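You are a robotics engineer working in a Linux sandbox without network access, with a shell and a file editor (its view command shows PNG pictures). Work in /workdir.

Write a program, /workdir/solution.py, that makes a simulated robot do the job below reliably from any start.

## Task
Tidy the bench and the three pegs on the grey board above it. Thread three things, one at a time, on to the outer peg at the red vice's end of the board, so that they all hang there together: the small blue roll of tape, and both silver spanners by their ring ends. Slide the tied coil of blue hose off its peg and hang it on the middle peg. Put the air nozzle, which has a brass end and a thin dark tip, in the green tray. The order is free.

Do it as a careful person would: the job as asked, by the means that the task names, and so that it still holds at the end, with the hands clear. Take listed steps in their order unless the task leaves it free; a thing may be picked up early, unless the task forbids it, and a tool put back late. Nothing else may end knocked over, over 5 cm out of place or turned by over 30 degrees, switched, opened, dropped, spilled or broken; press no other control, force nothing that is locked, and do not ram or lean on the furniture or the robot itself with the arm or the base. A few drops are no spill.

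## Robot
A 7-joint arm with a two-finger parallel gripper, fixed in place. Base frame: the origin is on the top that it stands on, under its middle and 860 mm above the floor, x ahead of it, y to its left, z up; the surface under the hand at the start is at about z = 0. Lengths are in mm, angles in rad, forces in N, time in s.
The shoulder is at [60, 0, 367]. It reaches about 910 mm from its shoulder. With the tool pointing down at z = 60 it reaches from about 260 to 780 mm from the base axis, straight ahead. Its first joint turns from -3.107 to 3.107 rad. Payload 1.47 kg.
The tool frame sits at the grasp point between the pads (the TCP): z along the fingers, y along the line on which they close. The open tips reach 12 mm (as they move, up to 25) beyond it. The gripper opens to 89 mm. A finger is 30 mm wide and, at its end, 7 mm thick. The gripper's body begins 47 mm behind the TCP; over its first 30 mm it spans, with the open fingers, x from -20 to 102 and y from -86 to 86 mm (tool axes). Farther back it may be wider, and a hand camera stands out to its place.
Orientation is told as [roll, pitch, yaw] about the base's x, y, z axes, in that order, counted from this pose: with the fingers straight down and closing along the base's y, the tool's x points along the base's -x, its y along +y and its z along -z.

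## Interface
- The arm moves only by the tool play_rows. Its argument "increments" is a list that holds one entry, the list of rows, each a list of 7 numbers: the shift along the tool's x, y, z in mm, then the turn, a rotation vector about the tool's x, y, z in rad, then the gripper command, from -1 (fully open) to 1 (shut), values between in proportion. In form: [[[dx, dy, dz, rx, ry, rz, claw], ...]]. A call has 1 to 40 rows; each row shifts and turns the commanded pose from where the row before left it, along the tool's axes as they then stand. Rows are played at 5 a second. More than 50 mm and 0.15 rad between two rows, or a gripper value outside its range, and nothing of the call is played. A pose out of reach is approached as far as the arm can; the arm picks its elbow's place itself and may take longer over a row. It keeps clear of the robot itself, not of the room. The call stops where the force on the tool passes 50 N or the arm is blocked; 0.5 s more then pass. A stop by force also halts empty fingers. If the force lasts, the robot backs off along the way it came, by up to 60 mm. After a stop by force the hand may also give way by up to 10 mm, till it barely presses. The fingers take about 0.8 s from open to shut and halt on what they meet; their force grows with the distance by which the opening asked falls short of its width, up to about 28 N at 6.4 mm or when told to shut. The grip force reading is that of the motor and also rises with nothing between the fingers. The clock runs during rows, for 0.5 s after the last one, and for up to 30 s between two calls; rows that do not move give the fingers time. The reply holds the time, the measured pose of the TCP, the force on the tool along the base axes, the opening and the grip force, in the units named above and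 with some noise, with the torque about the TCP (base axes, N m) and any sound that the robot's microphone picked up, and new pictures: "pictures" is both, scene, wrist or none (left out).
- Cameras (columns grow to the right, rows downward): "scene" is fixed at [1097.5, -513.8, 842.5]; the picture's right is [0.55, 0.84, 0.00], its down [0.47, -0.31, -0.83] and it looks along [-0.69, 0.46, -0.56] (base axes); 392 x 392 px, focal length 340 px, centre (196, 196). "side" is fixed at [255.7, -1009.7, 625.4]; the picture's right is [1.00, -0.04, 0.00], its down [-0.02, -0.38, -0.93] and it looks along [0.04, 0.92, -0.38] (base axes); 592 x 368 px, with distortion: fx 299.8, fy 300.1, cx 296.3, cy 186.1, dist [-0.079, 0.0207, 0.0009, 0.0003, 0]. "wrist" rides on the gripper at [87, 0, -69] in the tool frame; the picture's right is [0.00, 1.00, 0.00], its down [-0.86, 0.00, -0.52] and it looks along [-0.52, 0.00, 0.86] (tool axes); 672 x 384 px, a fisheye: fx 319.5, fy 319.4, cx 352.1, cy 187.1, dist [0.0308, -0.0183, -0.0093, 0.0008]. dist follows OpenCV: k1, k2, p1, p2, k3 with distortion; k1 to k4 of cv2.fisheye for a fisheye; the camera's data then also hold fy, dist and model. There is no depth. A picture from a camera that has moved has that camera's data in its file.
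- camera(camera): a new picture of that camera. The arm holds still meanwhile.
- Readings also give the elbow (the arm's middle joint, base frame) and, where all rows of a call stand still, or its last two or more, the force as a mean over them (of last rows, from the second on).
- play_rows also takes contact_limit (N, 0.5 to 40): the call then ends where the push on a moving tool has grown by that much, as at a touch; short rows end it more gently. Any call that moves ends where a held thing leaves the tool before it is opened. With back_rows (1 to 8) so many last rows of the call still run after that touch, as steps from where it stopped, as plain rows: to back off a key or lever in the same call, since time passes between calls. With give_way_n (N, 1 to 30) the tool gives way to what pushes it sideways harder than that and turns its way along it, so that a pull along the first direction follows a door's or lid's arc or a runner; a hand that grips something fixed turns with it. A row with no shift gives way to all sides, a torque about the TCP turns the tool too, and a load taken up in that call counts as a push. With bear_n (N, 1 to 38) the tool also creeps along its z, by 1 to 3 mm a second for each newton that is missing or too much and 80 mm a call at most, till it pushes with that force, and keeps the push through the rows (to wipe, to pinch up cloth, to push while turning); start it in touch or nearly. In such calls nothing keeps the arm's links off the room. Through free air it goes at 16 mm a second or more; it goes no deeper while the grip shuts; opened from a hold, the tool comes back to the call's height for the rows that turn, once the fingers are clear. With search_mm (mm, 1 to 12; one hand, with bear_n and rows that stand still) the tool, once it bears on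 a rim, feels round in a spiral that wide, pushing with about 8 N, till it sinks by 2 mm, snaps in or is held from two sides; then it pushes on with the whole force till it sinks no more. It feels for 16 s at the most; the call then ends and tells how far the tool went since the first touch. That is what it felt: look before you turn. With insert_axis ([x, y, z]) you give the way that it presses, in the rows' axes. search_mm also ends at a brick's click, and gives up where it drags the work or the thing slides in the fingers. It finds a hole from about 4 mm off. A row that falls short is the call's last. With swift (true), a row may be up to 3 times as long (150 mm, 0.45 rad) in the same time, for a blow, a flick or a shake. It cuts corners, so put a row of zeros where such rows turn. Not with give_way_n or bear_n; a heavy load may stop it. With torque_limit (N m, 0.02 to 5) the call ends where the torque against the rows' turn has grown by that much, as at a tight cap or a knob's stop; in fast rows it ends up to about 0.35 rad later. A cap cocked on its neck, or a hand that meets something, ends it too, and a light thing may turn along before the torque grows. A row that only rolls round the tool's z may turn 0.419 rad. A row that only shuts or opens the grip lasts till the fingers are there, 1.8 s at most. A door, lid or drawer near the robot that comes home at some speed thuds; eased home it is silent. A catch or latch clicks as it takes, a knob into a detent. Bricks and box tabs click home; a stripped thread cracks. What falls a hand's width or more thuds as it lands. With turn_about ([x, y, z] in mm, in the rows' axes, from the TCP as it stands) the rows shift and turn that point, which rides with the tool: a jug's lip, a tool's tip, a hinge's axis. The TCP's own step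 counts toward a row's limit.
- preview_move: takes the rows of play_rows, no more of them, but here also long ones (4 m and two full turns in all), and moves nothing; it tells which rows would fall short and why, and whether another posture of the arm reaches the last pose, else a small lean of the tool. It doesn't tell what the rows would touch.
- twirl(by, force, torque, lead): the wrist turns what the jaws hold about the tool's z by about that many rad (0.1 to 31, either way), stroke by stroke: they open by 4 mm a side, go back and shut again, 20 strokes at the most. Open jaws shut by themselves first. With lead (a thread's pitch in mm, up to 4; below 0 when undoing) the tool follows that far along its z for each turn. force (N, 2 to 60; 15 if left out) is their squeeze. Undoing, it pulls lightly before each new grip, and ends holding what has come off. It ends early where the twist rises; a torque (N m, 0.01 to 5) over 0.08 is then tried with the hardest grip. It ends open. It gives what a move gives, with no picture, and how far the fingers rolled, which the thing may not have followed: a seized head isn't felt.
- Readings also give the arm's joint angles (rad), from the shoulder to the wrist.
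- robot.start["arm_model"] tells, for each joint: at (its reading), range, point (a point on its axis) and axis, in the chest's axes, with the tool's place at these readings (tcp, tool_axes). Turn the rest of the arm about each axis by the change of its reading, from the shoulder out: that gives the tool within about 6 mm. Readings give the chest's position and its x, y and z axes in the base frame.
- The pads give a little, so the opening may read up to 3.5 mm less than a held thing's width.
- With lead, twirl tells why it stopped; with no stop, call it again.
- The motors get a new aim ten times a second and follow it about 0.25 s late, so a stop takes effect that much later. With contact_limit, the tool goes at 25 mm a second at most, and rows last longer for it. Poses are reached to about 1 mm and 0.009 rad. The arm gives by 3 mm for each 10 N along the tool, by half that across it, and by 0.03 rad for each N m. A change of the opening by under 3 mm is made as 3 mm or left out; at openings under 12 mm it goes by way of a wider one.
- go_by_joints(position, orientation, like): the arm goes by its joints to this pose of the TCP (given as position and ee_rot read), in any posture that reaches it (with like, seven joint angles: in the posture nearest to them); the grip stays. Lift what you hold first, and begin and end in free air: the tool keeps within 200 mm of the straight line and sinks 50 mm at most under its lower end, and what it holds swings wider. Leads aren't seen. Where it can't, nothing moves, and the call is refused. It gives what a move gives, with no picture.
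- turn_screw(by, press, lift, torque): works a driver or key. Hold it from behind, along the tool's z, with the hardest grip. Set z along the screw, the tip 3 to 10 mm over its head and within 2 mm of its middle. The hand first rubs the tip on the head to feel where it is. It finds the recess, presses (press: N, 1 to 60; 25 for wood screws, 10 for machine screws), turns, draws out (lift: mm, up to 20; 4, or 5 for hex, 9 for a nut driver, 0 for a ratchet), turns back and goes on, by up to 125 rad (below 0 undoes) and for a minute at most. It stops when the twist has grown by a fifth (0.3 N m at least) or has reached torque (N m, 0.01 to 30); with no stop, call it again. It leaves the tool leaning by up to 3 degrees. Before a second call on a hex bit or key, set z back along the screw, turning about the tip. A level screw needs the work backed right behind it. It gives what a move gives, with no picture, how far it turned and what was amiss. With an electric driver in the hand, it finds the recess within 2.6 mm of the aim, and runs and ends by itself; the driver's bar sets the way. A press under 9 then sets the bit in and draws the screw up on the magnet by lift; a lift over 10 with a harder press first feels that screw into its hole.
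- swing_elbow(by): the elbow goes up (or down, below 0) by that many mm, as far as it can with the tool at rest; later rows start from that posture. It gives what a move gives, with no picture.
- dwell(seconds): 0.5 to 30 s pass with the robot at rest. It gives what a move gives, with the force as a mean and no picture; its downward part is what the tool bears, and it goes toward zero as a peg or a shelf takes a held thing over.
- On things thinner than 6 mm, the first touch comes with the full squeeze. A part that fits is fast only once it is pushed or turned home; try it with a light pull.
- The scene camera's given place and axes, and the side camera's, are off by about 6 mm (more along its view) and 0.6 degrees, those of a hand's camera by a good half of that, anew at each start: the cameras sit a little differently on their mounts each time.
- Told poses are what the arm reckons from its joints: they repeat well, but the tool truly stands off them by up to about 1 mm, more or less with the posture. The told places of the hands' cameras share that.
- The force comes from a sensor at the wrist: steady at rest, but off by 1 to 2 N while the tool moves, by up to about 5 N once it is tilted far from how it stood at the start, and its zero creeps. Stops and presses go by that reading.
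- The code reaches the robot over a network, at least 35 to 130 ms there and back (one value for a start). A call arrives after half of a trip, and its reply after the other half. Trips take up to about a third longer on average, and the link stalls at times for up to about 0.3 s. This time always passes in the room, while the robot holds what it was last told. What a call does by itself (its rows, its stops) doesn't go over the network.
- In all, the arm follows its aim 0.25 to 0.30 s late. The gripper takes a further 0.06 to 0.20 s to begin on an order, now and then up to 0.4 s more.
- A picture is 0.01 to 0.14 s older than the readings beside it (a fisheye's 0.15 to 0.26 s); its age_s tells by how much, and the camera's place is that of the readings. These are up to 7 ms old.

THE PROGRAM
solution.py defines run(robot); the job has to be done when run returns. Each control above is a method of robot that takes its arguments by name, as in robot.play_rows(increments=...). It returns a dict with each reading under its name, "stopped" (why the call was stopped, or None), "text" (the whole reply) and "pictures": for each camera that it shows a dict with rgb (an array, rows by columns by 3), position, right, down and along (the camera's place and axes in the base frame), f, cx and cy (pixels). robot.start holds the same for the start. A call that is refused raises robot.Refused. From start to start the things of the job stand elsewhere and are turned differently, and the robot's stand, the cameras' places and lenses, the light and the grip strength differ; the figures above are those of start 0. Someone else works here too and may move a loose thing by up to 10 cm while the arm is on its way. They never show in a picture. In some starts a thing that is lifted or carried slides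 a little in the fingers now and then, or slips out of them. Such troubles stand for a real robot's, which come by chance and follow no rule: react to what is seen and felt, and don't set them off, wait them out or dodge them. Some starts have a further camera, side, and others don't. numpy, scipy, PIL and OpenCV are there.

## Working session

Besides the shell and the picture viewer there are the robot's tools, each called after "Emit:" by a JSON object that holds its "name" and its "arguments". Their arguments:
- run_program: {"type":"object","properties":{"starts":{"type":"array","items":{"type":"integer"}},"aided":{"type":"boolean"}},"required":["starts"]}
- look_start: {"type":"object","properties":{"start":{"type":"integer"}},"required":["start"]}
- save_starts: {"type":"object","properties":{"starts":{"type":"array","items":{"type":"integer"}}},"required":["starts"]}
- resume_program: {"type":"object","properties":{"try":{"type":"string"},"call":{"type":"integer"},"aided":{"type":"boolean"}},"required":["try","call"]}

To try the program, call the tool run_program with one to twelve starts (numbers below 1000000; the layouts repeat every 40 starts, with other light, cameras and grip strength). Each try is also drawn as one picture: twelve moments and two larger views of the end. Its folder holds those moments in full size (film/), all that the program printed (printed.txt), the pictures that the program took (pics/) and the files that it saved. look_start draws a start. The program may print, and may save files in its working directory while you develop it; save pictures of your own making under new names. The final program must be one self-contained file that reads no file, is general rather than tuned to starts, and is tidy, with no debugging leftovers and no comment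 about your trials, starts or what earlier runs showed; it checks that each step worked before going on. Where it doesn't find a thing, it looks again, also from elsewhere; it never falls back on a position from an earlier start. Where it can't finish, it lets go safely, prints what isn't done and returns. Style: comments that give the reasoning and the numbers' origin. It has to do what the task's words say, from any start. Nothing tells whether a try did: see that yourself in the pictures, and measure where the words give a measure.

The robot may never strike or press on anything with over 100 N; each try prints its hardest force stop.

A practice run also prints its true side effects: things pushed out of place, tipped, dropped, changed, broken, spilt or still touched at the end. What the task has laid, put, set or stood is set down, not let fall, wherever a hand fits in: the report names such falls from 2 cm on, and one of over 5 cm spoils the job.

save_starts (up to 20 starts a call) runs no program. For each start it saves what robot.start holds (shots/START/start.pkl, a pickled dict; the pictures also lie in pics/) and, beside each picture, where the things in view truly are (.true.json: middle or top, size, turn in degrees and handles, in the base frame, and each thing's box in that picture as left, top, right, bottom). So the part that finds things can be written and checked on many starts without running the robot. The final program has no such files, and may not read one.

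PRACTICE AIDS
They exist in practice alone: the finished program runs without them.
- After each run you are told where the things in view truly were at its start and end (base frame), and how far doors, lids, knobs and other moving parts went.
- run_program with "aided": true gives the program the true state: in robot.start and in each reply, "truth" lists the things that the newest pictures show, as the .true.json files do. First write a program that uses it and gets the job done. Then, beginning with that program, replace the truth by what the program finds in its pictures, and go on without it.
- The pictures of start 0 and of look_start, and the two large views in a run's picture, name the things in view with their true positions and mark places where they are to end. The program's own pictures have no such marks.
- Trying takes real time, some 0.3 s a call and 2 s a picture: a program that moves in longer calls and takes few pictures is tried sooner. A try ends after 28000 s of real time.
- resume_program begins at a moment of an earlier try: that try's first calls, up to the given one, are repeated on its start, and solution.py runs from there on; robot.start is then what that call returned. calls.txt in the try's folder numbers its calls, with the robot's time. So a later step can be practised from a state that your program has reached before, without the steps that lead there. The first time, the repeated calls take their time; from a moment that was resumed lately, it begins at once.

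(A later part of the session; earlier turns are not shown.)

```bash
cd /workdir && cat src/70_grips.py
```

```text
# ------------------------------------------------------- ways to grip, to put down and to hang

TOOL_DOWN = np.diag([1.0, -1.0, -1.0])  # the tool's axes in the frame of a thing that it grips from above
WIDTHS = {SPANNER: (8, 17), NOZZLE: (8, 17), TAPE: (54, 66)}  # the opening reads so on a good grip
DETOUR = 3.0  # the cost of having to shift a thing before it can be gripped for good


class Way:
    """A straight-line path of the tool, what it costs, and the shape of the hand on it."""

    held = None      # the frame, in the tool's, of the thing that is gripped or put down at its end
    fit = False      # whether that grip will do to hang the thing or to lay it in the tray
    shift = None     # how far its last stroke moves a thing along the bench
    manner = None    # "grip", "rake", "drag" or "topple"

    def __init__(self, cost, path, hand, **notes):
        self.cost, self.path, self.hand = cost, path, hand
        self.poses = path[:1] + through(path, 30, 1.0)
        self.postures, self.clutter, self.crowded = [], None, 0
        vars(self).update(notes)

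    def spheres(self):
        return np.array([placed(pose, self.hand[:, :3]) for pose in self.poses]), self.hand[:, 3]

    def passes(self, pose):
        """Whether the tool comes within 25 mm and 20 degrees of that pose."""
        near = (own for own in self.poses if np.linalg.norm(own[0] - pose[0]) < 25)
        return any(apart(own, pose)[1] < 20 * DEG for own in near)


def crowding(clutter, centres, radii):
    return float(cost_of_gap(clutter(centres, radii).min(initial=15))) if clutter else 0.0


def carried(shape, held):
    """The spheres of a thing whose frame in the tool's is held."""
    return np.column_stack([shape.points(held), shape.spheres[:, 3]])


def held_as(shape, along, lean, flipped):
    """The frame, in the tool's, of a thing gripped that far along it by fingertips 1 mm above the bench.

    A lean above zero points the fingers toward the camera's side, and one corner of them comes lowest.
    """
    axes = turn(UP * np.pi * flipped) @ TOOL_DOWN @ turn([0, lean, 0])
    tip = tip_reach(np.mean(WIDTHS[shape]))
    pinch = axes @ [-np.clip(lean / (30 * DEG), -1, 1) * 12, 0, tip]
    lowest = min((axes @ [x, 0, tip])[2] for x in (-15, 15))
    return invert((np.array([along - pinch[0], 0, 1 - lowest]), axes))


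def grips(shape):
    """Ways to hold a thing, as (cost, its frame in the tool's, whether it can be hung or laid so)."""
    # A spanner is hung with its ring on the camera's side, far enough from the fingers to be seen
    # whole. The nozzle's brass end is the better one to see.
    alongs = {SPANNER: (20, 35, 5, -15, -36), NOZZLE: (0, 22, -17), TAPE: (0,)}[shape]
    for (k, along), lean, flipped in itertools.product(enumerate(alongs), (0, 15, -15, 30, -30, 45, 57), (0, 1)):
        if not (flipped and shape is TAPE):
            fit = shape is not SPANNER or (not flipped and along > 0 and lean >= -15)
            yield 0.4 * k + abs(lean) / 20 + 0.7 * flipped, held_as(shape, along, lean * DEG, flipped), fit


def approaches(pose, back, hand, board, tight):
    """Paths down to a pose on the bench, with their costs; back is the way that the fingers leave it."""
    # At the top the camera has to see what lies below, so the fingers lean a little toward its side.
    axes = pose[1] @ turn([0, max(0, 8 * DEG - np.arcsin(pose[1][2, 0])), 0])
    height = TRANSIT_Z + 25 - (hand[:, :3] @ axes[2] - hand[:, 3]).min()

    def above(low):
        return np.array([*low[0][:2], height]), axes

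    near = moved(pose, 70 * back)
    yield 0.0, [above(near), near, pose]
    if board and board.gaps(above(near)[0], False) < 160:  # the hand comes in under the pegs
        yield 0.3, [moved(above(near), -100 * board.into), near, pose]
    if np.linalg.norm(pose[0][:2]) < 330:  # a thing that reaches under the plate is first drawn out
        out = 70 * unit((pose[0] - np.clip(pose[0], PLATE[0], PLATE[1])) * [1, 1, 0] + 1e-3 * pose[0] * [1, 1, 0])
        low = moved(pose, 26 * back)  # so that the fingertips pass over it on the way in
        for cost, wide in ((0.6, 1), (0.9, 2.2)):  # the wider way keeps the hand from the shoulder
            yield cost, [above(moved(near, wide * out)), moved(near, out), moved(low, out), low, pose]
    if tight:  # among tall things it may come in from any side
        for angle, far in itertools.product(range(0, 360, 45), (60, 130)):
            yield 0.4 + far / 200, [above(moved(near, far * heading(angle * DEG))), near, pose]


def ways_to_grip(shape, frame, board, tight):
    """The ways to grip a lying thing.

    The nozzle turns to pads that meet it askew; the flat spanner only to upright ones, as others ride over it.
    """
    skews = np.arange(0, 360, 20) if shape is TAPE else np.array([0, 20, -20])
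    for (cost, held, fit), skew in itertools.product(grips(shape), skews * DEG):
        askew, grip = 0 if shape is TAPE else abs(skew), invert(held)
        if shape is SPANNER and askew and grip[1][2, 2] > -0.999:
            continue
        opening = min(WIDTHS[shape][1] / np.cos(askew) + 30 * np.tan(askew) + (7 if tight else 16), OPEN - 4)
        pinch = np.array([(grip[0] + grip[1][:, 2] * tip_reach(10))[0] * (askew > 0), 0, 0])  # it turns about this
        pose = compose(frame, compose((pinch - turn(UP * skew) @ pinch, turn(UP * skew)), grip))
        hand = np.vstack([hand_spheres(opening), carried(shape, held)])
        for extra, path in approaches(pose, -pose[1][:, 2], hand, board, tight):
            yield Way(cost + extra + askew / (10 * DEG) + DETOUR * (not fit), path, hand,
                      held=held, fit=fit, opening=opening, manner="grip")


def ways_to_rake(shape, frame, board, tight):
    """The ways to set the open fingers down behind a long thing and to draw it, broadside on, along the bench.

    Leaning like a hoe, they reach under the robot's plate and under the board, where no grip has room.
    """
    opening = 50
    hand = hand_spheres(opening)
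    for side, skew, along, lean in itertools.product((90, -90), (0, 25, -25), (0, 0.3, -0.3), (0, 30, 45, 55, -30)):
        out = frame[1] @ heading((side + skew) * DEG)
        axes = tool_axes(-UP, out if lean < 0 else -out) @ turn([0, lean * DEG, 0])
        corner = axes @ [15 if lean < 0 else -15, 0, tip_reach(opening)]  # the lowest one, which goes first
        behind = 14 + shape.thickness * np.tan(abs(lean) * DEG) + (opening / 2 + 11) * np.tan(abs(skew) * DEG)
        pose = (placed(frame, [along * shape.radius, 0, 0]) - behind * out - corner, axes)
        for extra, path in approaches(pose, -axes[:, 2], hand, board, tight):
            yield Way(DETOUR + 1.5 + extra + abs(skew) / 25 + 3 * abs(along) + abs(lean) / 40,
                      path + [moved(pose, (behind + 70) * out)], hand, opening=opening, shift=75 * out, manner="rake")


def tips_at(point, axes, opening):
    """The tool's pose with its fingertips above that point, and their lowest corner at its height."""
    corners = np.array([[x, y * (7 + opening / 2), tip_reach(opening)] for x in (-15, 15) for y in (-1, 1)]) @ axes.T
    return point - [*corners.mean(0)[:2], corners[:, 2].min()], axes


def ways_to_drag(shape, frame, board, shifts):
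    """The ways to press the fingertips on a thing and to slide it by one of these shifts.

    The pads hold better on it than it does on the mat, and they need no room beside it. The round nozzle is
    held in the groove between them. Leaning across a thing, they slide off it.
    """
    opening, top = (8, 12) if shape is NOZZLE else (0, shape.thickness - 3 * (shape is SPANNER))
    hand = hand_spheres(opening)
    alongs = {SPANNER: (0, 40, -40, 70, -62), NOZZLE: (20, -8), TAPE: (23, -23)}[shape]
    for (k, along), yaw, lean, across in itertools.product(
            enumerate(alongs), (0, 180) if shape is NOZZLE else (0, 90, 180, 270), (0, 15, -15, 30, -30), (0, 12, -12)):
        axes = frame[1] @ turn([across * DEG, 0, 0]) @ turn([0, lean * DEG, 0]) @ tool_axes(-UP, heading(yaw * DEG))
        pose = tips_at(placed(frame, [along, 0, top]), axes, opening)
        for (extra, path), shift in itertools.product(approaches(pose, -axes[:, 2], hand, board, False), shifts):
            yield Way(DETOUR + 2 + extra + 0.3 * k + abs(lean) / 20 + abs(across) / 10, path + [moved(pose, shift)],
                      hand, opening=opening, shift=shift, manner="drag")


def ways_to_topple(shape, frame, board, tight):
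    """The ways to push over, by its top, a thing that stands on its edge."""
    hand = hand_spheres(8)
    # The tips pass below its top, but above it once it lies. It falls by itself when its top has gone 18 mm.
    height = max(shape.thickness - 16, 12)
    for side, yaw, lean in itertools.product((1, -1), range(0, 360, 45), (0, 25, -25, 42, 55)):
        axes = tool_axes(-UP, frame[1] @ heading(yaw * DEG)) @ turn([0, lean * DEG, 0])
        out, behind = side * frame[1][:, 1], 36 + 16 * np.tan(abs(lean) * DEG)
        pose = tips_at(frame[0] + height * UP - behind * out, axes, 8)
        for extra, path in approaches(pose, -axes[:, 2], hand, board, tight):
            yield Way(extra + abs(lean) / 20 + yaw % 180 / 200, path + [moved(pose, (behind + 12) * out)], hand,
                      opening=8, shift=75 * out, manner="topple")


def ways_to_put(shape, held, frames, board, tight=False):
    """The ways to bring a held thing straight down to one of these (cost, frame)."""
    opening = WIDTHS[shape][1] + 8
    hand = np.vstack([hand_spheres(opening), carried(shape, held)])
    for cost, frame in frames:
        for extra, path in approaches(compose(frame, invert(held)), UP, hand, board, tight):
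            yield Way(cost + extra, path, hand, frame=frame, held=held, opening=opening)


def places_in_tray(tray):
    """The nozzle is as long as the tray is wide, so it goes along a diagonal; being round, it may be rolled."""
    for diagonal, aside, roll, pitch in itertools.product((42, 138, 222, 318), (0, 6, -6),
                                                          (0, 15, -15, 30, -30, 42, -42), (0, 9, -9)):
        axes = tray[1] @ turn(UP * (diagonal + aside) * DEG) @ turn([0, pitch * DEG, 0]) @ turn([roll * DEG, 0, 0])
        middle = tray[0] + UP * (11 + 50 * np.sin(abs(pitch) * DEG))  # the floor is 3 thick, the nozzle's radius 8
        yield abs(aside) / 10 + abs(roll) / 15 + abs(pitch) / 5, (middle - 8 * axes[:, 2], axes)


def gaps_to(thing, centres):
    """Distances to a thing on the bench; of the tray, only its walls count, which are 3 thick."""
    shape, (x, y, z) = thing.shape, np.moveaxis((centres - thing.place) @ thing.frame[1], -1, 0)
    aside = np.abs(shape.outline(x, y) + 1.5) - 1.5 if shape is TRAY else shape.outline(x, y)
    return np.hypot(np.maximum(aside, 0), np.maximum(z - shape.thickness, 0))


def hole_in(shape, held):
    """The frame of a held thing's hole: x points up when it hangs, z back out of the board."""
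    return compose(held, (np.array([RING_X if shape is SPANNER else 0, 0, shape.thickness / 2]), np.eye(3)))


def threading(hole, bend, into, depth, roll, back, lean):
    """The tool's poses that lead a hole on to a peg, from that far back to that depth behind the bend.

    A thing that slips out is thrown the way that its top leans, and behind the board the bench ends. So it
    comes up leaning back, and tips forward, square to the peg's tip, only as the tip goes into the hole.
    """
    tip, level = tip_direction(into), tool_axes(-into, UP) @ turn(UP * roll)
    end = bend + TIP_LENGTH * tip
    # From the first station the camera sees the hole against the plain board above the peg.
    stations = [(bend - back * into + 75 * UP, -lean), (end - 45 * into + 15 * UP, -lean), (end - 17 * into, -lean),
                (end - 5.5 * into, 0), (end - 5 * tip, 24), (bend + 0.5 * UP, 18), (bend + 8 * into, 5),
                (bend + depth * into, 0)]
    frames = [(point, turn(np.cross(UP, into) * pitch * DEG) @ level) for point, pitch in stations]
    return [compose(frame, invert(hole)) for frame in frames[:2] + through(frames[1:], 100, 9 * DEG)]
```

```bash
cd /workdir && sed -n 1,370p src/80_job.py
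```

```text
# ------------------------------------------------------------------------------------ the job

SURE_OF_RING = 0.62
TO_HANG = {SPANNER: 2, TAPE: 1}


class Worker:
    """Knows the room, plans the arm's ways through it and backs out of those that fail."""

    def __init__(self, robot):
        self.arm = Arm(robot)
        self.eye = Eye(self.arm)
        self.board = None
        self.coil = None       # its centre and the level direction into the board
        self.way = None        # the way that the tool is on, if it has left free air
        self.blocked = []      # the tool's poses where ways were given up

    def room(self, low=False, near=False):
        """The gaps of spheres to the room: low lets them down to the bench, near between the pegs."""
        def gaps(centres, radii):
            if self.board:
                ahead = self.board.gaps(centres, near)
            elif self.coil:
                ahead = (self.coil[0] - centres) @ self.coil[1] - 90
            else:  # nothing is known yet, so the arm stays about as close as it started
                ahead = 470 - np.linalg.norm(centres[..., :2], axis=-1)
            floor = np.where(radii > 15, 0, -99) if low else TRANSIT_Z  # fingers and loads may touch the bench
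            bumps = [np.linalg.norm(centres - bump, axis=-1) - 20 for bump in self.arm.bumps]
            return np.minimum.reduce([ahead, centres[..., 2] - floor, *bumps]) - radii
        return gaps

    def visit(self, pose, near=False):
        """Goes to a pose in free air; False if it cannot be reached."""
        room, self.way = self.room(near=near), None
        return self.arm.travel(self.arm.postures([pose], room), room)

    def choose(self, ways, room, clutter=None, surcharge=lambda way: 0, enough=5):
        """The best few of the ways that the arm can go, best first; nearness to clutter only costs.

        The surcharge takes long to work out, so only the most promising ways are asked for it.
        """
        queue, bare = [], len(hand_spheres(OPEN))
        for way in ways:
            centres, radii = way.spheres()
            if min(room(centres, radii).min(), clear_of_stand(centres, radii).min()) > 0:
                # Fingers, hand and load count by themselves, or a close neighbour of the thing would hide all else.
                part = np.where(np.arange(len(radii)) < bare, radii > 8, 2)
                fingers, way.crowded, load = (crowding(clutter, centres[:, part == k], radii[part == k])
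                                              for k in range(3))
                cost = way.cost + way.crowded + 0.6 * fingers + 0.3 * load + 6 * sum(map(way.passes, self.blocked))
                heapq.heappush(queue, (cost, len(queue), way, False))
        good = []
        while queue and len(good) < enough:
            cost, number, way, asked = heapq.heappop(queue)
            if not asked:
                heapq.heappush(queue, (cost + surcharge(way), number, way, True))
                continue
            way.clutter, way.postures = clutter, self.arm.postures(way.path, room, way.hand, clutter, seeds=40)
            if way.postures:
                effort, _, last = way.postures[0]
                way.crowded = max(way.crowded, self.arm.model.crowding(last[None], clutter)[0])
                good.append((cost + effort, way))
        return [way for _, way in sorted(good, key=lambda g: g[0])]

    def begin(self, ways, room):
        """Goes to the start of the first of these ways that can be come to, and gives that way."""
        self.way = None
        for way in ways:
            postures = way.postures + self.arm.postures(way.path, room, way.hand, way.clutter, seeds=200)
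            if self.arm.travel(sorted(postures, key=lambda posture: posture[0]), self.room()):
                self.way = way
                return way
        raise Failed("the arm has no way there")

    def let_go(self, opening):
        self.arm.set_opening(opening)
        self.arm.load = NO_LOAD


class BoardWorker(Worker):
    """Finds the board and its pegs, and moves the coil."""

    def find_coil(self):
        self.coil = find_coil(self.eye.look())
        self.arm.set_opening(8)  # open fingers would stand in the way near the pegs
        axis = self.arm.model.shoulder * [1, 1, 0]
        first = bearing(self.arm.pose[0] - axis)
        for (height, pitch), aside in itertools.product(((680, 20), (560, 0)), (0, 65, -65, 130, -130, 180)):
            azimuth = first + aside * DEG
            place = axis + 270 * heading(azimuth) + height * UP
            if not self.coil and self.visit(camera_pose(place, azimuth, pitch * DEG)):
                self.coil = find_coil(self.eye.look())
        if not self.coil:
            raise Failed("the coil is not to be seen")

    def find_board(self):
        """The coil shows where the board is; the free pegs stand in a row with it."""
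        self.find_coil()
        views = []
        for aside, back, up in ((0, 260, 200), (240, 230, 160), (110, 250, 210), (0, 230, 150), (-110, 250, 210),
                                (-240, 260, 160)):
            centre, into = self.coil
            place = centre + aside * np.cross(into, UP) - back * into + up * UP
            if not self.visit(camera_pose(place, bearing(into), 12 * DEG)):
                continue
            views.append(self.eye.look())
            self.coil = refit_coil(views, centre, into, 25)[:2]
            for other in views[:-1]:
                pegs = pegs_beside([other, views[-1]], *self.coil)[:2]
                if len(pegs) == 2 and np.linalg.norm(pegs[1] + self.coil[0] - 2 * pegs[0]) < 100:  # evenly spaced
                    (middle, outer), into, _, misses = fit_pegs(views, pegs, self.coil[1], self.eye.mount)
                    if min(map(len, misses)) > 1:  # one sighting does not tell how far off a peg is
                        self.board = Board([2 * middle - outer, middle, outer], into)
                        return self.measure_peg(2, views)
        raise Failed("the two free pegs are not to be seen")

    def measure_peg(self, index, views=()):
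        """Looks at an outer peg from close by and from several sides, which also gives the camera's mount."""
        board, close = self.board, []
        self.arm.set_opening(8)
        # Rolled about its line of sight, the camera shows by how much it sits off its told place.
        for aside, up, roll in ((-40, 20, 0), (-35, 45, 0), (-25, 30, -90), (0, 40, 0), (25, 30, 90), (35, 45, 0),
                                (40, 20, 0), (0, 30, 60), (0, 30, -60), (-20, 25, 0), (20, 25, 0)):
            azimuth = bearing(board.into) + aside * DEG
            sight = heading(azimuth) * np.cos(up * DEG) - UP * np.sin(up * DEG)
            axes = turn(sight * roll * DEG) @ camera_pose(0, azimuth - aside * DEG / 2 * (not roll), (up - 20) * DEG)[1]
            if len(close) < 7 and self.visit((board.bends[index] - 140 * sight - axes @ CAMERA, axes), near=True):
                close.append(self.eye.look())
        bends, into, mount, misses = fit_pegs([*views, *close], board.bends[[1, index]], board.into, None)
        if sum(miss < 1.5 for miss in misses[1]) < 3:
            raise Failed("the peg could not be measured")
        row = [2 * bends[0] - bends[1], *bends]  # the third peg stands as far off on the other side
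        self.board, self.eye.mount = Board(row if index == 2 else row[::-1], into), mount

    def look_at_coil(self):
        """Measures the coil from two sides; gives the peg that it hangs on, or None."""
        (centre, _), views, into = self.coil, [], self.board.into
        for aside, back in ((0, 190), (25, 190), (-25, 190), (45, 170), (-45, 170)):
            azimuth = bearing(into) + aside * DEG
            if len(views) < 2 and self.visit(camera_pose(centre - back * heading(azimuth) + 110 * UP, azimuth, 0)):
                views.append(self.eye.look())
        for bend in sorted(self.board.bends, key=lambda bend: np.linalg.norm(bend - centre)):
            guess = bend + into * ROD_LENGTH / 2 - UP * COIL_SAG
            *coil, quality = refit_coil(views, *refit_coil(views, guess, into, 30)[:2])
            if quality > 0.7 and np.linalg.norm(coil[0] - guess) < ROD_LENGTH / 2 + 8:
                self.coil = tuple(coil)
                return int(np.argmin(np.linalg.norm(self.board.bends - bend, axis=1)))
        return None

    def ways_for_coil(self, hung):
        """Ways that grip the coil, lift it off its peg, and bring it round and down to that centre."""
        (centre, normal), into = self.coil, self.board.into
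        # It hangs by the inside of its top turn; 28 mm higher, a peg's tip passes well inside it.
        lift = 28 * UP
        out, before = (c + lift - into * ((c - self.board.bends[1]) @ into + 55) for c in (centre, hung))
        stations = (centre - 110 * into, centre, centre + lift, out, before, hung + lift, hung, hung - 110 * into)
        # The bundle is gripped at a side, where the coil's weight cannot tip it, and just off the ties.
        for at, pitch, yaw in itertools.product((25, -25, 155, 205), (0, 20, -20, 40), (0, 20, -20)):
            radial = np.cross(normal, UP) * np.cos(at * DEG) + UP * np.sin(at * DEG)
            axes = tool_axes(normal, UP - radial * radial[2]) @ turn([yaw * DEG, 0, 0]) @ turn([0, -pitch * DEG, 0])
            path = [(station + COIL_RADIUS * radial - 10 * axes[:, 2], axes) for station in stations]
            yield Way(abs(pitch) / 20 + abs(yaw) / 10, path, hand_spheres(44), opening=44, before=before)

    def back_off(self):
        """Makes the way out a straight one from the board, which leaves what hangs there alone."""
        depth = (self.arm.pose[0] - self.board.bends[1]) @ self.board.into
        self.way.path = [moved(self.arm.pose, -max(depth + 85, 20) * self.board.into), self.arm.pose]

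    def move_coil(self):
        arm, room = self.arm, self.room(near=True)
        peg = self.look_at_coil()
        if peg == 1:
            return
        if peg is None:
            raise Failed("the coil is on no peg")
        hung = self.board.bends[1] + self.board.into * ROD_LENGTH / 2 - UP * COIL_SAG
        arm.set_opening(44)
        way = self.begin(self.choose(self.ways_for_coil(hung), room), room)
        try:
            arm.go(way.path[1:2], step=8, contact_limit=4)
            if not 3 < arm.set_opening(0) < 16:
                raise Failed("the fingers missed the coil")
            arm.go(way.path[2:5], step=6, contact_limit=5)
            self.hang_coil(way)
        except Failed:
            if arm.claw > 0.99 and arm.opening > 3:  # still held, so it goes back to where it hung
                arm.retrace(way.path[1:7], step=6, contact_limit=8)
            raise
        finally:
            self.let_go(way.opening)
            self.back_off()
        arm.retrace(way.path, step=12)
        self.coil = (hung, self.board.into)
        if self.look_at_coil() != 1:
            raise Failed("the coil is not seen on the middle peg")

    def hang_coil(self, way):
        """From before the middle peg, brings the held coil over its tip and lowers it till it rests."""
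        arm, slid = self.arm, np.zeros(3)
        for _ in range(3):
            now, _, quality = refit_coil([self.eye.look()], way.before + slid, self.coil[1], 25)
            slid = now - way.before if quality > 0.4 else slid
            path = [moved(pose, -slid) for pose in (way.path[4], way.path[5], moved(way.path[6], 8 * UP))]
            if not arm.follow(path, step=5, contact_limit=4):
                if arm.touch(-22 * UP, 1.2, 2) and arm.opening > 3:
                    return
            if arm.opening < 3:
                raise Failed("the coil has slipped out of the fingers")
            arm.retrace(way.path[4:5] + path, step=6)
        raise Failed("the coil did not come to rest on the middle peg")


class BenchWorker(BoardWorker):
    """Finds the things on the bench, takes them up and puts them down."""

    def __init__(self, robot):
        super().__init__(robot)
        self.bench = Bench()
        self.arm.risk = self.bench.risk
        self.seen = {kind: [] for kind in KINDS}      # the things on the bench, the next to take first
        self.glimpses = {kind: [] for kind in KINDS}  # poor likenesses where the mat was bare before
        self.searches = dict.fromkeys(KINDS, 0)       # how often the whole bench was searched in vain
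        self.lost_at = {}                            # where each kind of thing was last known to be
        self.fell_at = dict.fromkeys(KINDS)          # where one has last slipped out of the fingers
        self.studied = []                            # the places that have been looked at from all round
        self.missed = []                             # (place, manner) of the grips and pushes that did not work
        self.shape = self.held = None                # what the hand holds, and its frame in the tool's
        self.nozzle_laid = False                     # whether the hand has set it down in the tray

    def forget(self, kind, thing):
        self.seen[kind] = [other for other in self.seen[kind] if not thing.overlaps(other)]

    def misses(self, thing):
        """The manners in which the hand has failed to move a thing from about where it lies."""
        return [manner for place, manner in self.missed if thing.distance(place) < 25]

    def scan(self):
        """Looks, notes all that shows on the bench, and forgets what has left bare mat in its place."""
        if not self.shape and self.arm.claw > -1:
            self.arm.set_opening(OPEN)  # which takes the fingers out of the middle of the picture
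        view = self.eye.look()
        self.bench.add(view)
        bare = material(view, "bare") * view.shows()
        for kind in KINDS:
            self.seen[kind] = [thing for thing in self.seen[kind] if view.sample(bare, thing.points).mean() < 0.85]
            for thing in self.bench.find(view, kind, self.fell_at[kind]):
                if thing.sure and all(thing.rank > rival.rank for rival in self.seen[kind] if thing.overlaps(rival)):
                    self.forget(kind, thing)
                    self.seen[kind] = sorted(self.seen[kind] + [thing], key=lambda thing: -thing.rank)
                elif kind in self.lost_at and thing.distance(self.lost_at[kind]) < 350 and self.bench.was_bare(thing):
                    self.glimpses[kind].append(thing)

    def survey(self, enough, aside=0.0):
        """Looks over the bench, round the robot from the board on, till enough() says so."""
        axis = self.arm.model.shoulder * [1, 1, 0]
        first = bearing(self.board.into if self.board else self.arm.pose[0] - axis)
        sense = np.sign(np.cross(self.board.into, self.board.across)[2]) if self.board else 1
        for k, turned in enumerate((45, 90, 135, 0, -45, 180, -90, -135)):
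            if k >= 3 and enough():
                break
            azimuth = first + sense * (turned * DEG + aside)
            # The camera looks 31 degrees back toward the robot; the fingers lean out to make up for it.
            for radius, pitch in ((400, 80), (620, 60))[::-1 if k % 2 else 1]:
                places = (axis + (radius - nearer) * heading(azimuth) + 490 * UP for nearer in (0, 80, 160))
                if any(self.visit(camera_pose(place, azimuth, pitch * DEG)) for place in places):
                    self.scan()

    def look_round(self, point, enough):
        """Looks down at a place of the bench, from up to three sides, till enough() says so."""
        outward, looks = bearing(point - self.arm.model.shoulder), 0
        for back, aside in ((0, 0), (150, 0), (100, 170), (100, -170), (250, 100), (250, -100), (330, 0), (-150, 0)):
            place = point * [1, 1, 0] + turn(UP * outward) @ [-back, aside, 420]
            pitch = 70 * DEG - np.arctan2(back, 420)
            if any(self.visit(camera_pose(place, outward + yaw * DEG, pitch)) for yaw in (0, 50, -50)):
                self.scan()
                looks += 1
                if enough() or looks == 3:
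                    break

    def locate(self, kind):
        """The next thing of that kind to take; if none is known, it is looked for.

        One that has fallen may lie partly on something, where it is a poor likeness of itself. That will
        do if nothing better turns up on the whole bench and two views show it in the same place.
        """
        self.glimpses[kind] = []
        if not self.seen[kind] and kind in self.lost_at:
            self.look_round(self.lost_at[kind], lambda: self.seen[kind])
        while not self.seen[kind]:
            pairs = itertools.combinations(sorted(self.glimpses[kind], key=lambda thing: -thing.score), 2)
            twice = [a for a, b in pairs if a.distance(b.place) < 6]
            if twice and self.searches[kind]:
                self.seen[kind] = twice[:1]
            elif self.searches[kind] < 2:
                self.survey(lambda: self.seen[kind], 22 * DEG * self.searches[kind])
                self.searches[kind] += not self.seen[kind]
            else:
                raise Missing(f"no {kind.name} is to be seen on the bench")
        return self.seen[kind][0]

    def spot(self, view, kind):
        """Finds the next thing to take again, which may have been moved by 10 cm; notes and gives it, or None."""
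        self.bench.add(view)
        was = self.seen[kind].pop(0)
        self.lost_at[kind] = was.place
        found = [thing for thing in self.bench.find(view, kind, self.fell_at[kind], was.place, 130)
                 if thing.sure or thing.distance(was.place) < 10]  # in its old place, a part will do
        if not found:
            return None
        thing = min(found, key=lambda thing: thing.distance(was.place))
        if thing.distance(was.place) < 10 and thing.frame[1][:, 0] @ was.frame[1][:, 0] < -0.98 and thing.score < was.score:
            # End for end in its old place: with one end hidden, the better likeness tells which is which.
            thing = Thing(was.shape, was.score, refine(view, was.shape, was.frame, telling=self.bench.telling)[1])
        self.forget(kind, thing)
        self.seen[kind].insert(0, thing)
        return thing

    def clutter(self, without=None):
        """The gaps of spheres to what stands on the bench, but for that thing."""
        known = [thing for things in self.seen.values() for thing in things]
        unknown = self.bench.clutter(known)
        return lambda centres, radii: np.minimum.reduce(
            [unknown(centres)] + [gaps_to(thing, centres) for thing in known if thing is not without]) - radii

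    def aim(self, way, kind, allowed, hidden):
        """Looks, and corrects a way to where its thing lies now; False if that is far off.

        If more than that share of the thing is hidden, the picture cannot tell and the way stays.
        """
        view, was = self.eye.look(), self.seen[kind][0]
        if 1 - in_sight(view, was.points).mean() > hidden:
            return True
        now = self.spot(view, kind)
        if now is None or now.shape is not was.shape:
            return False
        change = displacement(was.shape, was.frame, now.frame)
        if now.distance(was.place) > allowed or abs(bearing(change[1][:, 0])) > 8 * DEG:
            return False
        way.path[1:] = [compose(change, pose) for pose in way.path[1:]]
        return True

    def come_to(self, kind, plan):
        """Goes down to just above a thing, on one of the ways that plan(thing, tight) gives with their room.

        Someone may move the thing meanwhile, so it is looked at from the top of the way and again from close by.
        """
        for _ in range(7):
            thing = self.locate(kind)
            tight = any(thing.distance(place) < 100 for place in self.studied)
            ways, room = plan(thing, tight)
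            troubled = not ways or ways[0].crowded > 1.5 or any(map(ways[0].passes, self.blocked)) or self.misses(thing)
            if troubled and not tight:
                self.studied.append(thing.place)  # more views cut the clutter down to its true size
                self.look_round(thing.place, lambda: False)
                continue
            if not ways:  # it may be a look-alike; if not, the next search finds it again
                self.forget(kind, thing)
            way = self.begin(ways, room)
            if self.aim(way, kind, 6, hidden=0.4):
                if not self.shape:
                    self.arm.set_opening(way.opening)
                self.arm.go(way.path[1:2], step=10, contact_limit=5)
                if self.aim(way, kind, 9, hidden=0.6):
                    return way
                self.arm.go(way.path[:1], step=15)
                if not self.seen[kind]:
                    self.blocked.append(way.path[-1])
        raise Failed(f"the {kind.name} was never where it had been seen")
```

```bash
cd /workdir && sed -n 371,730p src/80_job.py
```

```text
    def settle(self, path, sink=0.0):
        """Follows a path down till it touches, which is expected sink below its end; gives how much higher it was."""
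        arm = self.arm
        stopped = (arm.follow(path[:-1] + [moved(path[-1], (9 - sink) * UP)], step=6, contact_limit=4)
                   or arm.follow([moved(arm.pose, -30 * UP)], step=1.5, contact_limit=2.5))
        if not felt(stopped):
            raise Failed(stopped or "nothing was felt where the bench should be")
        return arm.pose[0][2] - path[-1][0][2] + sink

    def holds(self):
        return bool(self.shape) and WIDTHS[self.shape][0] < self.arm.opening < WIDTHS[self.shape][1]

    def let_go(self, opening):
        super().let_go(opening)
        self.shape = self.held = None

    def check_grip(self):
        """Looks how the held thing sits in the fingers now; True if the picture showed it."""
        view = self.eye.look()
        if not self.holds():
            raise Failed(f"the {self.shape.name} has slipped out of the fingers")
        if self.shape is SPANNER:
            score, held = fit_ring(view, self.held)
        else:
            score, frame = refine(view, self.shape, compose(view.pose, self.held), 16)
            held = compose(invert(view.pose), frame)
        sure = score > (SURE_OF_RING if self.shape is SPANNER else self.shape.sure)
        if sure:
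            self.held, self.arm.load = held, carried(self.shape, held)
        return sure

    def awkwardness(self, place):
        """The arm is most at ease about 450 mm from its shoulder."""
        return abs(np.linalg.norm((place - self.arm.model.shoulder)[:2]) - 450) / 100

    def cost_of_shift(self, thing, shift, clutter):
        """What it costs to slide a thing that far; infinite if that may lose it or take the tray along."""
        swept, radii = thing.points + np.array([0.3, 0.65, 1])[:, None, None] * shift, thing.shape.spheres[:, 3]
        left, was = self.bench.from_edge(swept[-1]), self.bench.from_edge(thing.points)
        before, after = self.awkwardness(thing.place), self.awkwardness(thing.place + shift)
        if (left.min() < 25 and left.mean() < was.mean() + 30  # one that juts over the edge need only come further in
                or after > max(before, 2.5)
                or any(gaps_to(tray, swept).min() < min(gaps_to(tray, thing.points).min(), 6) for tray in self.seen[TRAY])):
            return np.inf
        return 2 * (after - before) + crowding(clutter, swept, radii) + 0.3 * crowding(clutter, swept[-1], radii + 20)

    def useful_pushes(self, thing, clutter, tight):
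        """The ways to topple, rake or drag a thing, with the cost of where they take it."""
        shape, frame = thing.shape, thing.frame
        if thing.stands:
            ways = list(ways_to_topple(shape, frame, self.board, tight))
        else:
            ways = [] if shape is TAPE else list(ways_to_rake(shape, frame, self.board, tight))
            shifts = [far * frame[1] @ heading(angle * DEG) for far in (70, 25) for angle in range(0, 360, 30)]
            shifts.sort(key=lambda shift: self.cost_of_shift(thing, shift, clutter))
            ways += ways_to_drag(shape, frame, self.board, shifts[:3]) if tight else ()
        for way in ways:
            way.cost += self.cost_of_shift(thing, way.shift, clutter)
        return [way for way in ways if way.cost < np.inf]

    def spares_tray(self, kind, way):
        """Whether no wall of the tray is under or between the fingers: it would be dragged or lifted along."""
        trays = [tray for tray in self.seen[TRAY] if tray.distance(way.path[-1][0]) < 300]
        if not trays:
            return True
        narrowest = WIDTHS[kind][0] if way.manner == "grip" else way.opening
        hand = np.vstack([hand_spheres(opening) for opening in np.linspace(narrowest, way.opening, 4)])
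        centres = np.array([placed(pose, hand[:, :3]) for pose in through(way.path[1:], 15, 1.0)])
        return all((gaps_to(tray, centres) - hand[:, 3]).min() > 0.5 for tray in trays)

    def push(self, kind, way):
        """Goes down behind or on a thing, makes the last stroke of the way, and looks where that has left the thing."""
        arm, stroke, was = self.arm, way.path[-1][0] - way.path[-2][0], self.seen[kind][0].place
        self.missed.append((was, way.manner))  # which counts only if it is found there again
        if way.manner == "topple":
            arm.go(way.path[2:-1], step=5, contact_limit=4)
        elif self.settle(way.path[2:-1]) > (8 if way.manner == "drag" else 4):
            raise Failed(f"the fingers came down on something by the {kind.name}")
        if way.manner == "drag":
            stopped = (arm.play([[0.0] * 6 + [arm.claw]] * 4, bear_n=5)
                       or arm.follow([moved(arm.pose, stroke)], step=4, bear_n=5, contact_limit=10))
        else:
            arm.follow([moved(arm.pose, 1.5 * UP)])
            stopped = arm.touch(stroke, 5, 6)
        if stopped:
            self.blocked.append(arm.pose)
        arm.follow([moved(arm.pose, 25 * UP - 5 * unit(stroke) * (way.manner != "drag"))], step=12, contact_limit=15)
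        arm.go(way.path[1::-1], step=12, contact_limit=8)
        self.way = None
        self.seen[kind].pop(0)
        self.look_round(was + way.shift, lambda: any(thing.distance(was) < 150 for thing in self.seen[kind]))

    def grip(self, shape, way):
        arm = self.arm
        self.missed.append((self.seen[shape][0].place, way.manner))  # till the fingers have it
        # The fingertips move forward as they close; open, they touch the bench that much lower.
        sink = 1 - (tip_reach(np.mean(WIDTHS[shape])) - tip_reach(way.opening)) * way.path[-1][1][2, 2]
        # It may lie on a rag or in the tray; after a fall, also on the foot of the gauge or the like.
        if self.settle(way.path[2:], sink) > (11 if self.fell_at[shape] is None else 35):
            raise Failed(f"the fingers came down on something beside the {shape.name}")
        arm.follow([moved(arm.pose, max(sink, 1) * UP)])
        if not WIDTHS[shape][0] < arm.shut() < WIDTHS[shape][1]:
            raise Failed(f"the fingers stand {arm.opening:.0f} mm apart, so they have not got the {shape.name}")
        self.missed.pop()
        self.bench.vacate(self.seen[shape].pop(0))
        self.shape, self.held, arm.load = shape, way.held, carried(shape, way.held)
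        arm.go(way.path[-2:0:-1], step=8, contact_limit=8)
        self.check_grip()
        arm.go(way.path[:1], step=15)

    def set_down(self, way, leeway):
        """Lowers the held thing and lets it go, unless it meets something more than leeway too early."""
        if self.settle(way.path[2:]) > leeway:
            raise Failed(f"the {self.shape.name} met something before it was down")
        self.seen[self.shape].insert(0, Thing(self.shape, 0.0, way.frame))
        self.let_go(way.opening)
        self.arm.go(way.path[-2::-1], step=15)

    def lay_aside(self):
        """Lays the held thing where there is room to grip it in any way."""
        shape, room = self.shape, self.room(low=True)
        frames = [(self.awkwardness(place), lying(place, yaw * DEG)) for yaw in range(0, 360, 45)
                  for place in sorted(self.bench.free_places(shape.radius + 15), key=self.awkwardness)[:32:2]]
        way = self.begin(self.choose(ways_to_put(shape, self.held, frames, self.board), room, self.clutter()), room)
        self.arm.go(way.path[1:2], step=10, contact_limit=5)
        self.set_down(way, 35)  # it may have pivoted in the fingers, so that one end hangs low

    def take(self, shape, sequels):
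        """Takes a thing up in a grip for which sequels(its frame in the tool's) gives a way to go on.

        Where it lies too awkwardly for that, it is first raked into the open, or gripped anyhow and laid there.
        """
        room, known = self.room(low=True), {}

        def surcharge(way):
            if not way.fit:
                return 0
            key = way.held[0].tobytes() + way.held[1].tobytes()
            if key not in known:
                known[key] = sequels(way.held)
            way.fit = bool(known[key])
            return min(known[key][0].cost, DETOUR - 0.5) if way.fit else DETOUR

        def plan(thing, tight):
            self.arm.set_opening(OPEN)
            clutter = self.clutter(thing)
            ways = [] if thing.stands else list(ways_to_grip(shape, thing.frame, self.board, tight))
            ways = [way for way in ways + self.useful_pushes(thing, clutter, tight) if self.spares_tray(shape, way)]
            misses = self.misses(thing)
            for way in ways:
                way.cost += 2.5 * misses.count(way.manner)  # with each, something unseen is likelier to be in the way
                # The fingertips have to feel the bench, so they should not come down beyond its edge.
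                tips = placed(way.path[-1 if way.manner == "grip" else -2], [0, 0, tip_reach(way.opening)])
                way.cost += DETOUR * (not self.bench.from_edge(tips))
            return self.choose(ways, room, clutter, surcharge), room

        for _ in range(4):
            way = self.come_to(shape, plan)
            if way.manner != "grip":
                self.push(shape, way)
                continue
            self.grip(shape, way)
            if way.fit:
                return
            self.lay_aside()
        raise Failed(f"the {shape.name} cannot be gripped as it has to be")

    def ways_into_tray(self, tray, held, tight=False, clutter=None, enough=1):
        def room(centres, radii):
            return np.minimum(self.room(low=True)(centres, radii), gaps_to(tray, centres) - radii)

        ways = ways_to_put(NOZZLE, held, places_in_tray(tray.frame), self.board, tight)
        return self.choose(ways, room, clutter, enough=enough), room

    def nozzle_in_tray(self):
        """Looks whether the nozzle lies in the tray, with both its ends inside the walls."""
        self.seen[NOZZLE] = []
        self.look_round(self.locate(TRAY).place, lambda: self.seen[NOZZLE])
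        tray = invert(self.locate(TRAY).frame)
        ends = [placed(compose(tray, nozzle.frame), [[-45, 0, 0], [45, 0, 0]]) for nozzle in self.seen[NOZZLE]]
        return any((tray_outline(end[:, 0], end[:, 1]) < 0).all() for end in ends)

    def tidy_nozzle(self):
        """One that has merely fallen into the tray is taken up and set down properly."""
        if self.nozzle_laid and self.nozzle_in_tray():
            return
        self.nozzle_laid, tray = False, self.locate(TRAY)
        self.take(NOZZLE, lambda held: self.ways_into_tray(tray, held)[0])
        way = self.come_to(TRAY, lambda tray, tight: self.ways_into_tray(tray, self.held, tight, self.clutter(), 5))
        self.check_grip()
        way.path[1:] = [compose(compose(pose, way.held), invert(self.held)) for pose in way.path[1:]]
        self.set_down(way, 12)  # on the tray's rim it would touch 27 mm early
        self.nozzle_laid = True
        if not self.nozzle_in_tray():
            raise Failed("the nozzle is not seen in the tray")


class Job(BenchWorker):
    """Threads things on to the peg, and sees the whole job through."""

    def __init__(self, robot):
        super().__init__(robot)
        self.peg = None                       # the index of the peg at the vice's end
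        self.hung = dict.fromkeys(TO_HANG, 0)
        self.counted = True                   # whether the peg has been looked at since the hand was there
        self.bad_passes = 0                   # how often a hole has failed to pass over the peg's tip

    def choose_peg(self):
        if self.bench.vice[1] is None:
            self.survey(lambda: self.bench.vice[1] is not None, 22 * DEG)
        if self.bench.vice[1] is None:
            raise Missing("the red vice is not to be seen")
        peg = 2 if (self.bench.vice[1] - self.board.bends[1]) @ self.board.across > 0 else 0
        if peg == 0:  # the other one was measured when the board was found
            self.measure_peg(peg)
        self.peg = peg

    def ways_to_hang(self, shape, held, depth, enough=1):
        """The ways on to the peg; those that start well back over the bench and lean back are preferred."""
        hand, hole = hand_spheres(WIDTHS[shape][1] + 10), hole_in(shape, held)
        rolls = (0, 12, -12) if shape is SPANNER else (0, 25, -25, 60, -60)
        ways = []
        for roll, back, lean in itertools.product(rolls, (190, 130, 75), (14, 7, 0)):
            course = (self.board.bends[self.peg], self.board.into, depth, roll * DEG, back, lean)
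            ways.append(Way(abs(roll) / 10 + (190 - back) / 50 + (14 - lean) / 4, threading(hole, *course), hand,
                            course=course, opening=WIDTHS[shape][1] + 14))
        return self.choose(ways, self.room(near=True), enough=enough)

    def thread(self, depth):
        """Leads the held thing on to the peg and lowers it till it rests there."""
        arm, shape, bend, into = self.arm, self.shape, self.board.bends[self.peg], self.board.into
        way = self.begin(self.ways_to_hang(shape, self.held, depth, 3), self.room(near=True))
        play = (RING_RADII if shape is SPANNER else TAPE_RADII)[0] - ROD_RADIUS
        self.counted = False
        for _ in range(3):
            if not self.check_grip() and shape is SPANNER:
                raise Failed("the spanner's ring is not to be seen in the hand")
            hole = hole_in(shape, self.held)
            # After two bad passes the peg is taken to be a little off, and the aim feels round by the golden angle.
            aside = 0.55 * (RING_RADII[0] - ROD_RADIUS) * (self.bad_passes > 1) * heading(2.4 * self.bad_passes)
            way.path[1:] = threading(compose(hole, (aside, np.eye(3))), *way.course)[1:]
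            arm.go(way.path[1:2], step=15)
            arm.go(way.path[2:3], step=5, contact_limit=4)
            arm.follow(way.path[3:], step=2.5, angle=0.05, contact_limit=3)
            # Well past the bend, it may stop at what hangs there. It is round the rod if it cannot
            # sink by more than its play.
            if self.holds() and (compose(arm.pose, hole)[0] - bend) @ into > 10:
                if arm.touch(-(play + 6) * UP, 1.0, 2) and self.holds():
                    return
            if not self.holds():
                self.back_off()
                raise Failed(f"the {shape.name} has slipped out of the fingers")
            self.bad_passes += 1
            arm.retrace(way.path, step=4, angle=0.06, contact_limit=12)
        raise Failed(f"the {shape.name} does not go on to the peg")

    def look_at_peg(self):
        """Counts what hangs on the peg; a count other than the expected one has to show twice."""
        bend, into, counts = self.board.bends[self.peg], self.board.into, []
        outer = np.sign(np.cross(into, UP) @ (bend - self.board.bends[1]))
        for aside in (42, -42, 34, -34):
            azimuth = bearing(into) + outer * aside * DEG
            place = bend + 30 * into - 210 * heading(azimuth)
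            if any(self.visit(camera_pose(place, azimuth, pitch * DEG)) for pitch in (-8, 0)):
                view = self.eye.look()
                counts.append({SPANNER: spanners_hanging(view, bend, into), TAPE: tape_hanging(view, bend, into)})
                if counts[-1] == self.hung or counts[-1] in counts[:-1]:
                    self.hung = counts[-1]
                    break
        for shape, wanted in TO_HANG.items():  # what still shows on the bench does not hang
            if self.hung[shape] + len(self.seen[shape]) > wanted:
                places, self.seen[shape] = [thing.place for thing in self.seen[shape]], []
                for place in places:
                    self.look_round(place, lambda: True)
                plain = sum(thing.score > shape.sure + 0.1 for thing in self.seen[shape])
                self.hung[shape] = min(self.hung[shape], max(wanted - plain, 0))
        self.counted = True

    def hang(self, shape, wanted):
        """Sees to it that so many things of that shape hang on the peg."""
        if self.peg is None:
            self.choose_peg()
        if not self.counted:
            self.look_at_peg()
        if self.hung[shape] >= wanted:
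            return
        # Each thing goes 4 mm before the last; the first stays clear of the peg's flange, and the tape
        # goes no deeper than keeps the peg's tip out of the palm.
        back = ROD_LENGTH - 13 - sum(n * (other.thickness + 4) for other, n in self.hung.items())
        depth = min(back - shape.thickness / 2, 34 if shape is TAPE else ROD_LENGTH)
        self.take(shape, lambda held: self.ways_to_hang(shape, held, depth))
        self.thread(depth)
        self.let_go(self.way.opening)
        self.hung[shape] += 1
        self.back_off()
        self.arm.retrace(self.way.path, step=10)
        self.look_at_peg()
        if self.hung[shape] < wanted:
            raise Failed(f"the {shape.name} is not seen on the peg")

    def recover(self):
        """After a failed step: backs out into free air, lays down what is held, looks for what has fallen."""
        arm, way = self.arm, self.way
        arm.rest()
        fallen, place = None if self.holds() else self.shape, arm.pose[0]
        if way and not fallen:
            self.blocked.append(arm.pose)
        if not self.holds() and arm.claw > 0.99:
            self.let_go(way.opening if way else OPEN)
        if way:
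            arm.retrace(way.path, step=8, contact_limit=15)
            self.way = None
        if self.holds():
            self.lay_aside()
        if fallen:
            self.lost_at[fallen] = self.fell_at[fallen] = place
            known, self.searches[fallen] = len(self.seen[fallen]), 0
            self.look_round(place, lambda: len(self.seen[fallen]) > known)

    def attempt(self, step, *arguments):
        """Tries a step, again after a failure; gives None, or why it could not be done."""
        patience, deadline = 18, self.arm.reading["time"] + 1200  # a step takes about 100 s
        while patience > 0 and self.arm.reading["time"] < deadline:
            try:
                if self.way or self.shape:
                    self.recover()
                step(*arguments)
                self.way = None
                return None
            except Missing as failure:
                return str(failure)
            except (Failed, self.arm.robot.Refused) as failure:
                reason = str(failure)
                patience -= 1 if self.shape and not self.holds() else 3  # a slip is only bad luck
        return reason

    def work(self):
        """Does each step, then goes over them again, as each looks first whether it is done and still holds."""
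        no_board = self.attempt(self.find_board)
        steps = {"the coil on the middle peg": (self.move_coil,), "the nozzle in the tray": (self.tidy_nozzle,),
                 "a spanner on the peg": (self.hang, SPANNER, 1), "both spanners on the peg": (self.hang, SPANNER, 2),
                 "the tape on the peg": (self.hang, TAPE, 1)}
        for _ in range(2):
            undone = {}
            for goal, (step, *arguments) in steps.items():
                if step == self.tidy_nozzle and not any(self.seen.values()):
                    self.attempt(self.survey, lambda: len(self.seen[SPANNER]) > 1 and all(self.seen.values()))
                undone[goal] = step != self.tidy_nozzle and no_board or self.attempt(step, *arguments)
            self.counted = self.peg is None
        self.attempt(lambda: None)  # backs out and lays down, should the last step have failed
        for goal, reason in undone.items():
            if reason:
                print(f"Not done: {goal} ({reason})")


def run(robot):
    Job(robot).work()
```

```bash
cd /workdir && cat dev/ed.py && cat dev/hook.py | head -80; python3 -m pyflakes --version; python3 -m pycodestyle --version; python3 -m flake8 --version
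```

```text
def sub(f,a,b,n=1):
    f='/workdir/src/'+f if '/' not in f else f
    s=open(f).read(); assert s.count(a)>=1,(f,a); open(f,'w').write(s.replace(a,b) if n==0 else s.replace(a,b,n))
def cut(f,a,b,new):
    f='/workdir/src/'+f if '/' not in f else f
    s=open(f).read(); i=s.index(a); j=s.index(b,i+1) if b else len(s); open(f,'w').write(s[:i]+new+s[j:])


# ---- DEV HOOKS
import pickle, sys, time, traceback
np.set_printoptions(suppress=True, precision=1, linewidth=200)
_views=[]; _stack=[]; _J=[None]
def _say(*a): print('%6.1f'%(_J[0].arm.reading.get('time',0) if _J[0] else 0),' '*len(_stack),*a,flush=True)
def _short(x):
    if isinstance(x,Shape): return x.name
    if isinstance(x,Thing): return '%s%.2f %s/%.0f'%('^'*(x.stands),x.score,x.place[:2],bearing(x.frame[1][:,0])/DEG)
    if isinstance(x,Way): return 'Way(%.1f cr%.1f end=%s z=%s x%.0f n=%d%s)'%(x.cost,x.crowded,x.path[-1][0],np.round(x.path[-1][1][:,2]*100),bearing(x.path[-1][1][:,0])/DEG,len(x.path),' back%d/%d'%x.course[-2:] if hasattr(x,'course') else ' '+x.manner.upper()+str(x.shift[:2]) if x.shift is not None else ' unfit' if x.held is not None and not x.fit and not hasattr(x,'frame') else '')
    if isinstance(x,tuple) and len(x)==2 and isinstance(x[1],np.ndarray) and x[1].shape==(3,3): return '%s/%.0f'%(x[0],bearing(x[1][:,0])/DEG)
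    if isinstance(x,(tuple,list)): return '['+' '.join(_short(y) for y in x[:3])+']'
    if callable(x) or isinstance(x,(View,dict)) or hasattr(x,'__next__'): return ''
    if isinstance(x,float): return '%.2f'%x
    return str(x)
def _wrap(cls,name,args=True,pre=False):
    f=getattr(cls,name) if cls else globals()[name]
    def g(*a,**k):
        s=name+'('+(' '.join(_short(x) for x in a[1 if cls else 0:]) if args else '')+')'
        if pre: _say('>',s)
        _stack.append(name); t=time.process_time()
        try: r=f(*a,**k)
        except Exception as e:
            _stack.pop(); _say('!',s,repr(e)); raise
        _stack.pop(); t=time.process_time()-t
        if not pre or r is not None: _say(s,'=',_short(r),'cpu%.0f'%t if t>3 else '')
        return r
    setattr(cls,name,g) if cls else globals().__setitem__(name,g)
_look=Eye.look
def look(self):
    v=_look(self); _views.append(dict(tag='/'.join(_stack),picture=v.picture,pose=v.pose,opening=v.opening,mount=self.mount,gains=self.gains,held=_J[0].held,truth=self.arm.reading.get('truth'),time=self.arm.reading['time'],board=_J[0].board and (_J[0].board.bends.copy(),_J[0].board.into))); return v
Eye.look=look
_play=Arm.play
def play(self,rows,**o):
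    r=_play(self,rows,**o)
    if r: _say('stop:',r[:70],'F',self.force,'at',self.pose[0])
    if r and 'blocked' in r and _J[0].board:
        J=_J[0]; c,rr=self.model.spheres(self.joints,self.hand()); c,rr=c[0,4:19],rr[4:19]
        _say('BLOCK q',self.joints.round(2).tolist(),'plan',J.way and J.way.postures and J.way.postures[0][2].round(2).tolist(),'board',(J.board.gaps(c,False)-rr).round().astype(int).tolist(),'near',(J.board.gaps(c,True)-rr).round().astype(int).tolist(),'clutter',J.clutter()(c,rr).round().astype(int).tolist())
    return r
Arm.play=play
_swing=Arm.swing
def swing(self,goal):
    a=self.joints
    if len(self.load):
        P=self.model.forward(np.linspace(a,goal,12))[0]; _say('carry dq %.1f risk mean %.2f max %.2f zmax %.0f'%(np.abs(goal-a).max(),self.risk(P).mean(),self.risk(P).max(),P[:,2].max()))
    try: return _swing(self,goal)
    finally:
        if np.abs(self.joints-goal).max()>0.25: _say('SWING from',a.round(2).tolist(),'to',goal.round(2).tolist(),'got',self.joints.round(2).tolist(),self.pose[0])
Arm.swing=swing
_visit=Job.visit
def visit(self,pose,near=False):
    r=_visit(self,pose,near)
    if not r and _stack and _stack[-1] in ('find_board','look_at_coil'): _say('no visit',pose[0])
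    return r
Job.visit=visit
_settle=Job.settle
def settle(self,*a):
    try: return _settle(self,*a)
    except Failed: _say('settle at',self.arm.pose[0],self.arm.reading['text'][-200:].replace('\n',' | ')); raise
Job.settle=settle
_init=Job.__init__
def init(self,robot): _J[0]=self; _init(self,robot)
Job.__init__=init
for n in 'find_board measure_peg move_coil survey take push tidy_nozzle hang lay_aside recover thread choose_peg'.split():
    if hasattr(Job,n): _wrap(Job,n,pre=True)
for n in 'settle look_at_coil nozzle_in_tray'.split(): _wrap(Job,n)
for n in 'begin'.split(): _wrap(Job,n,False)
for n in 'fit_ring spanners_hanging tape_hanging'.split():
    if n in globals(): _wrap(None,n,False)
_fit=fit_pegs
def fit_pegs(*a):
    r=_fit(*a); _say('pegs',r[0].tolist() and np.round(r[0],1).tolist(),'%.1f'%(bearing(r[1])/DEG),'mount',r[2][:3],np.round(r[2][3:]/DEG,2).tolist(),[np.round(m,1).tolist() for m in r[3]]); return r
_cg=Job.check_grip
def check_grip(self):
    h=self.held; r=_cg(self); _say('grip',self.shape.name,r,'w',self.arm.opening,'f',self.arm.reading['finger_force'],'moved',self.held[0]-h[0],turn_between(h[1],self.held[1])/DEG); return r
Job.check_grip=check_grip
_sp=Job.spot
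def spot(self,v,kind):
python3.13: No module named pyflakes
python3.13: No module named pycodestyle
python3.13: No module named flake8
```

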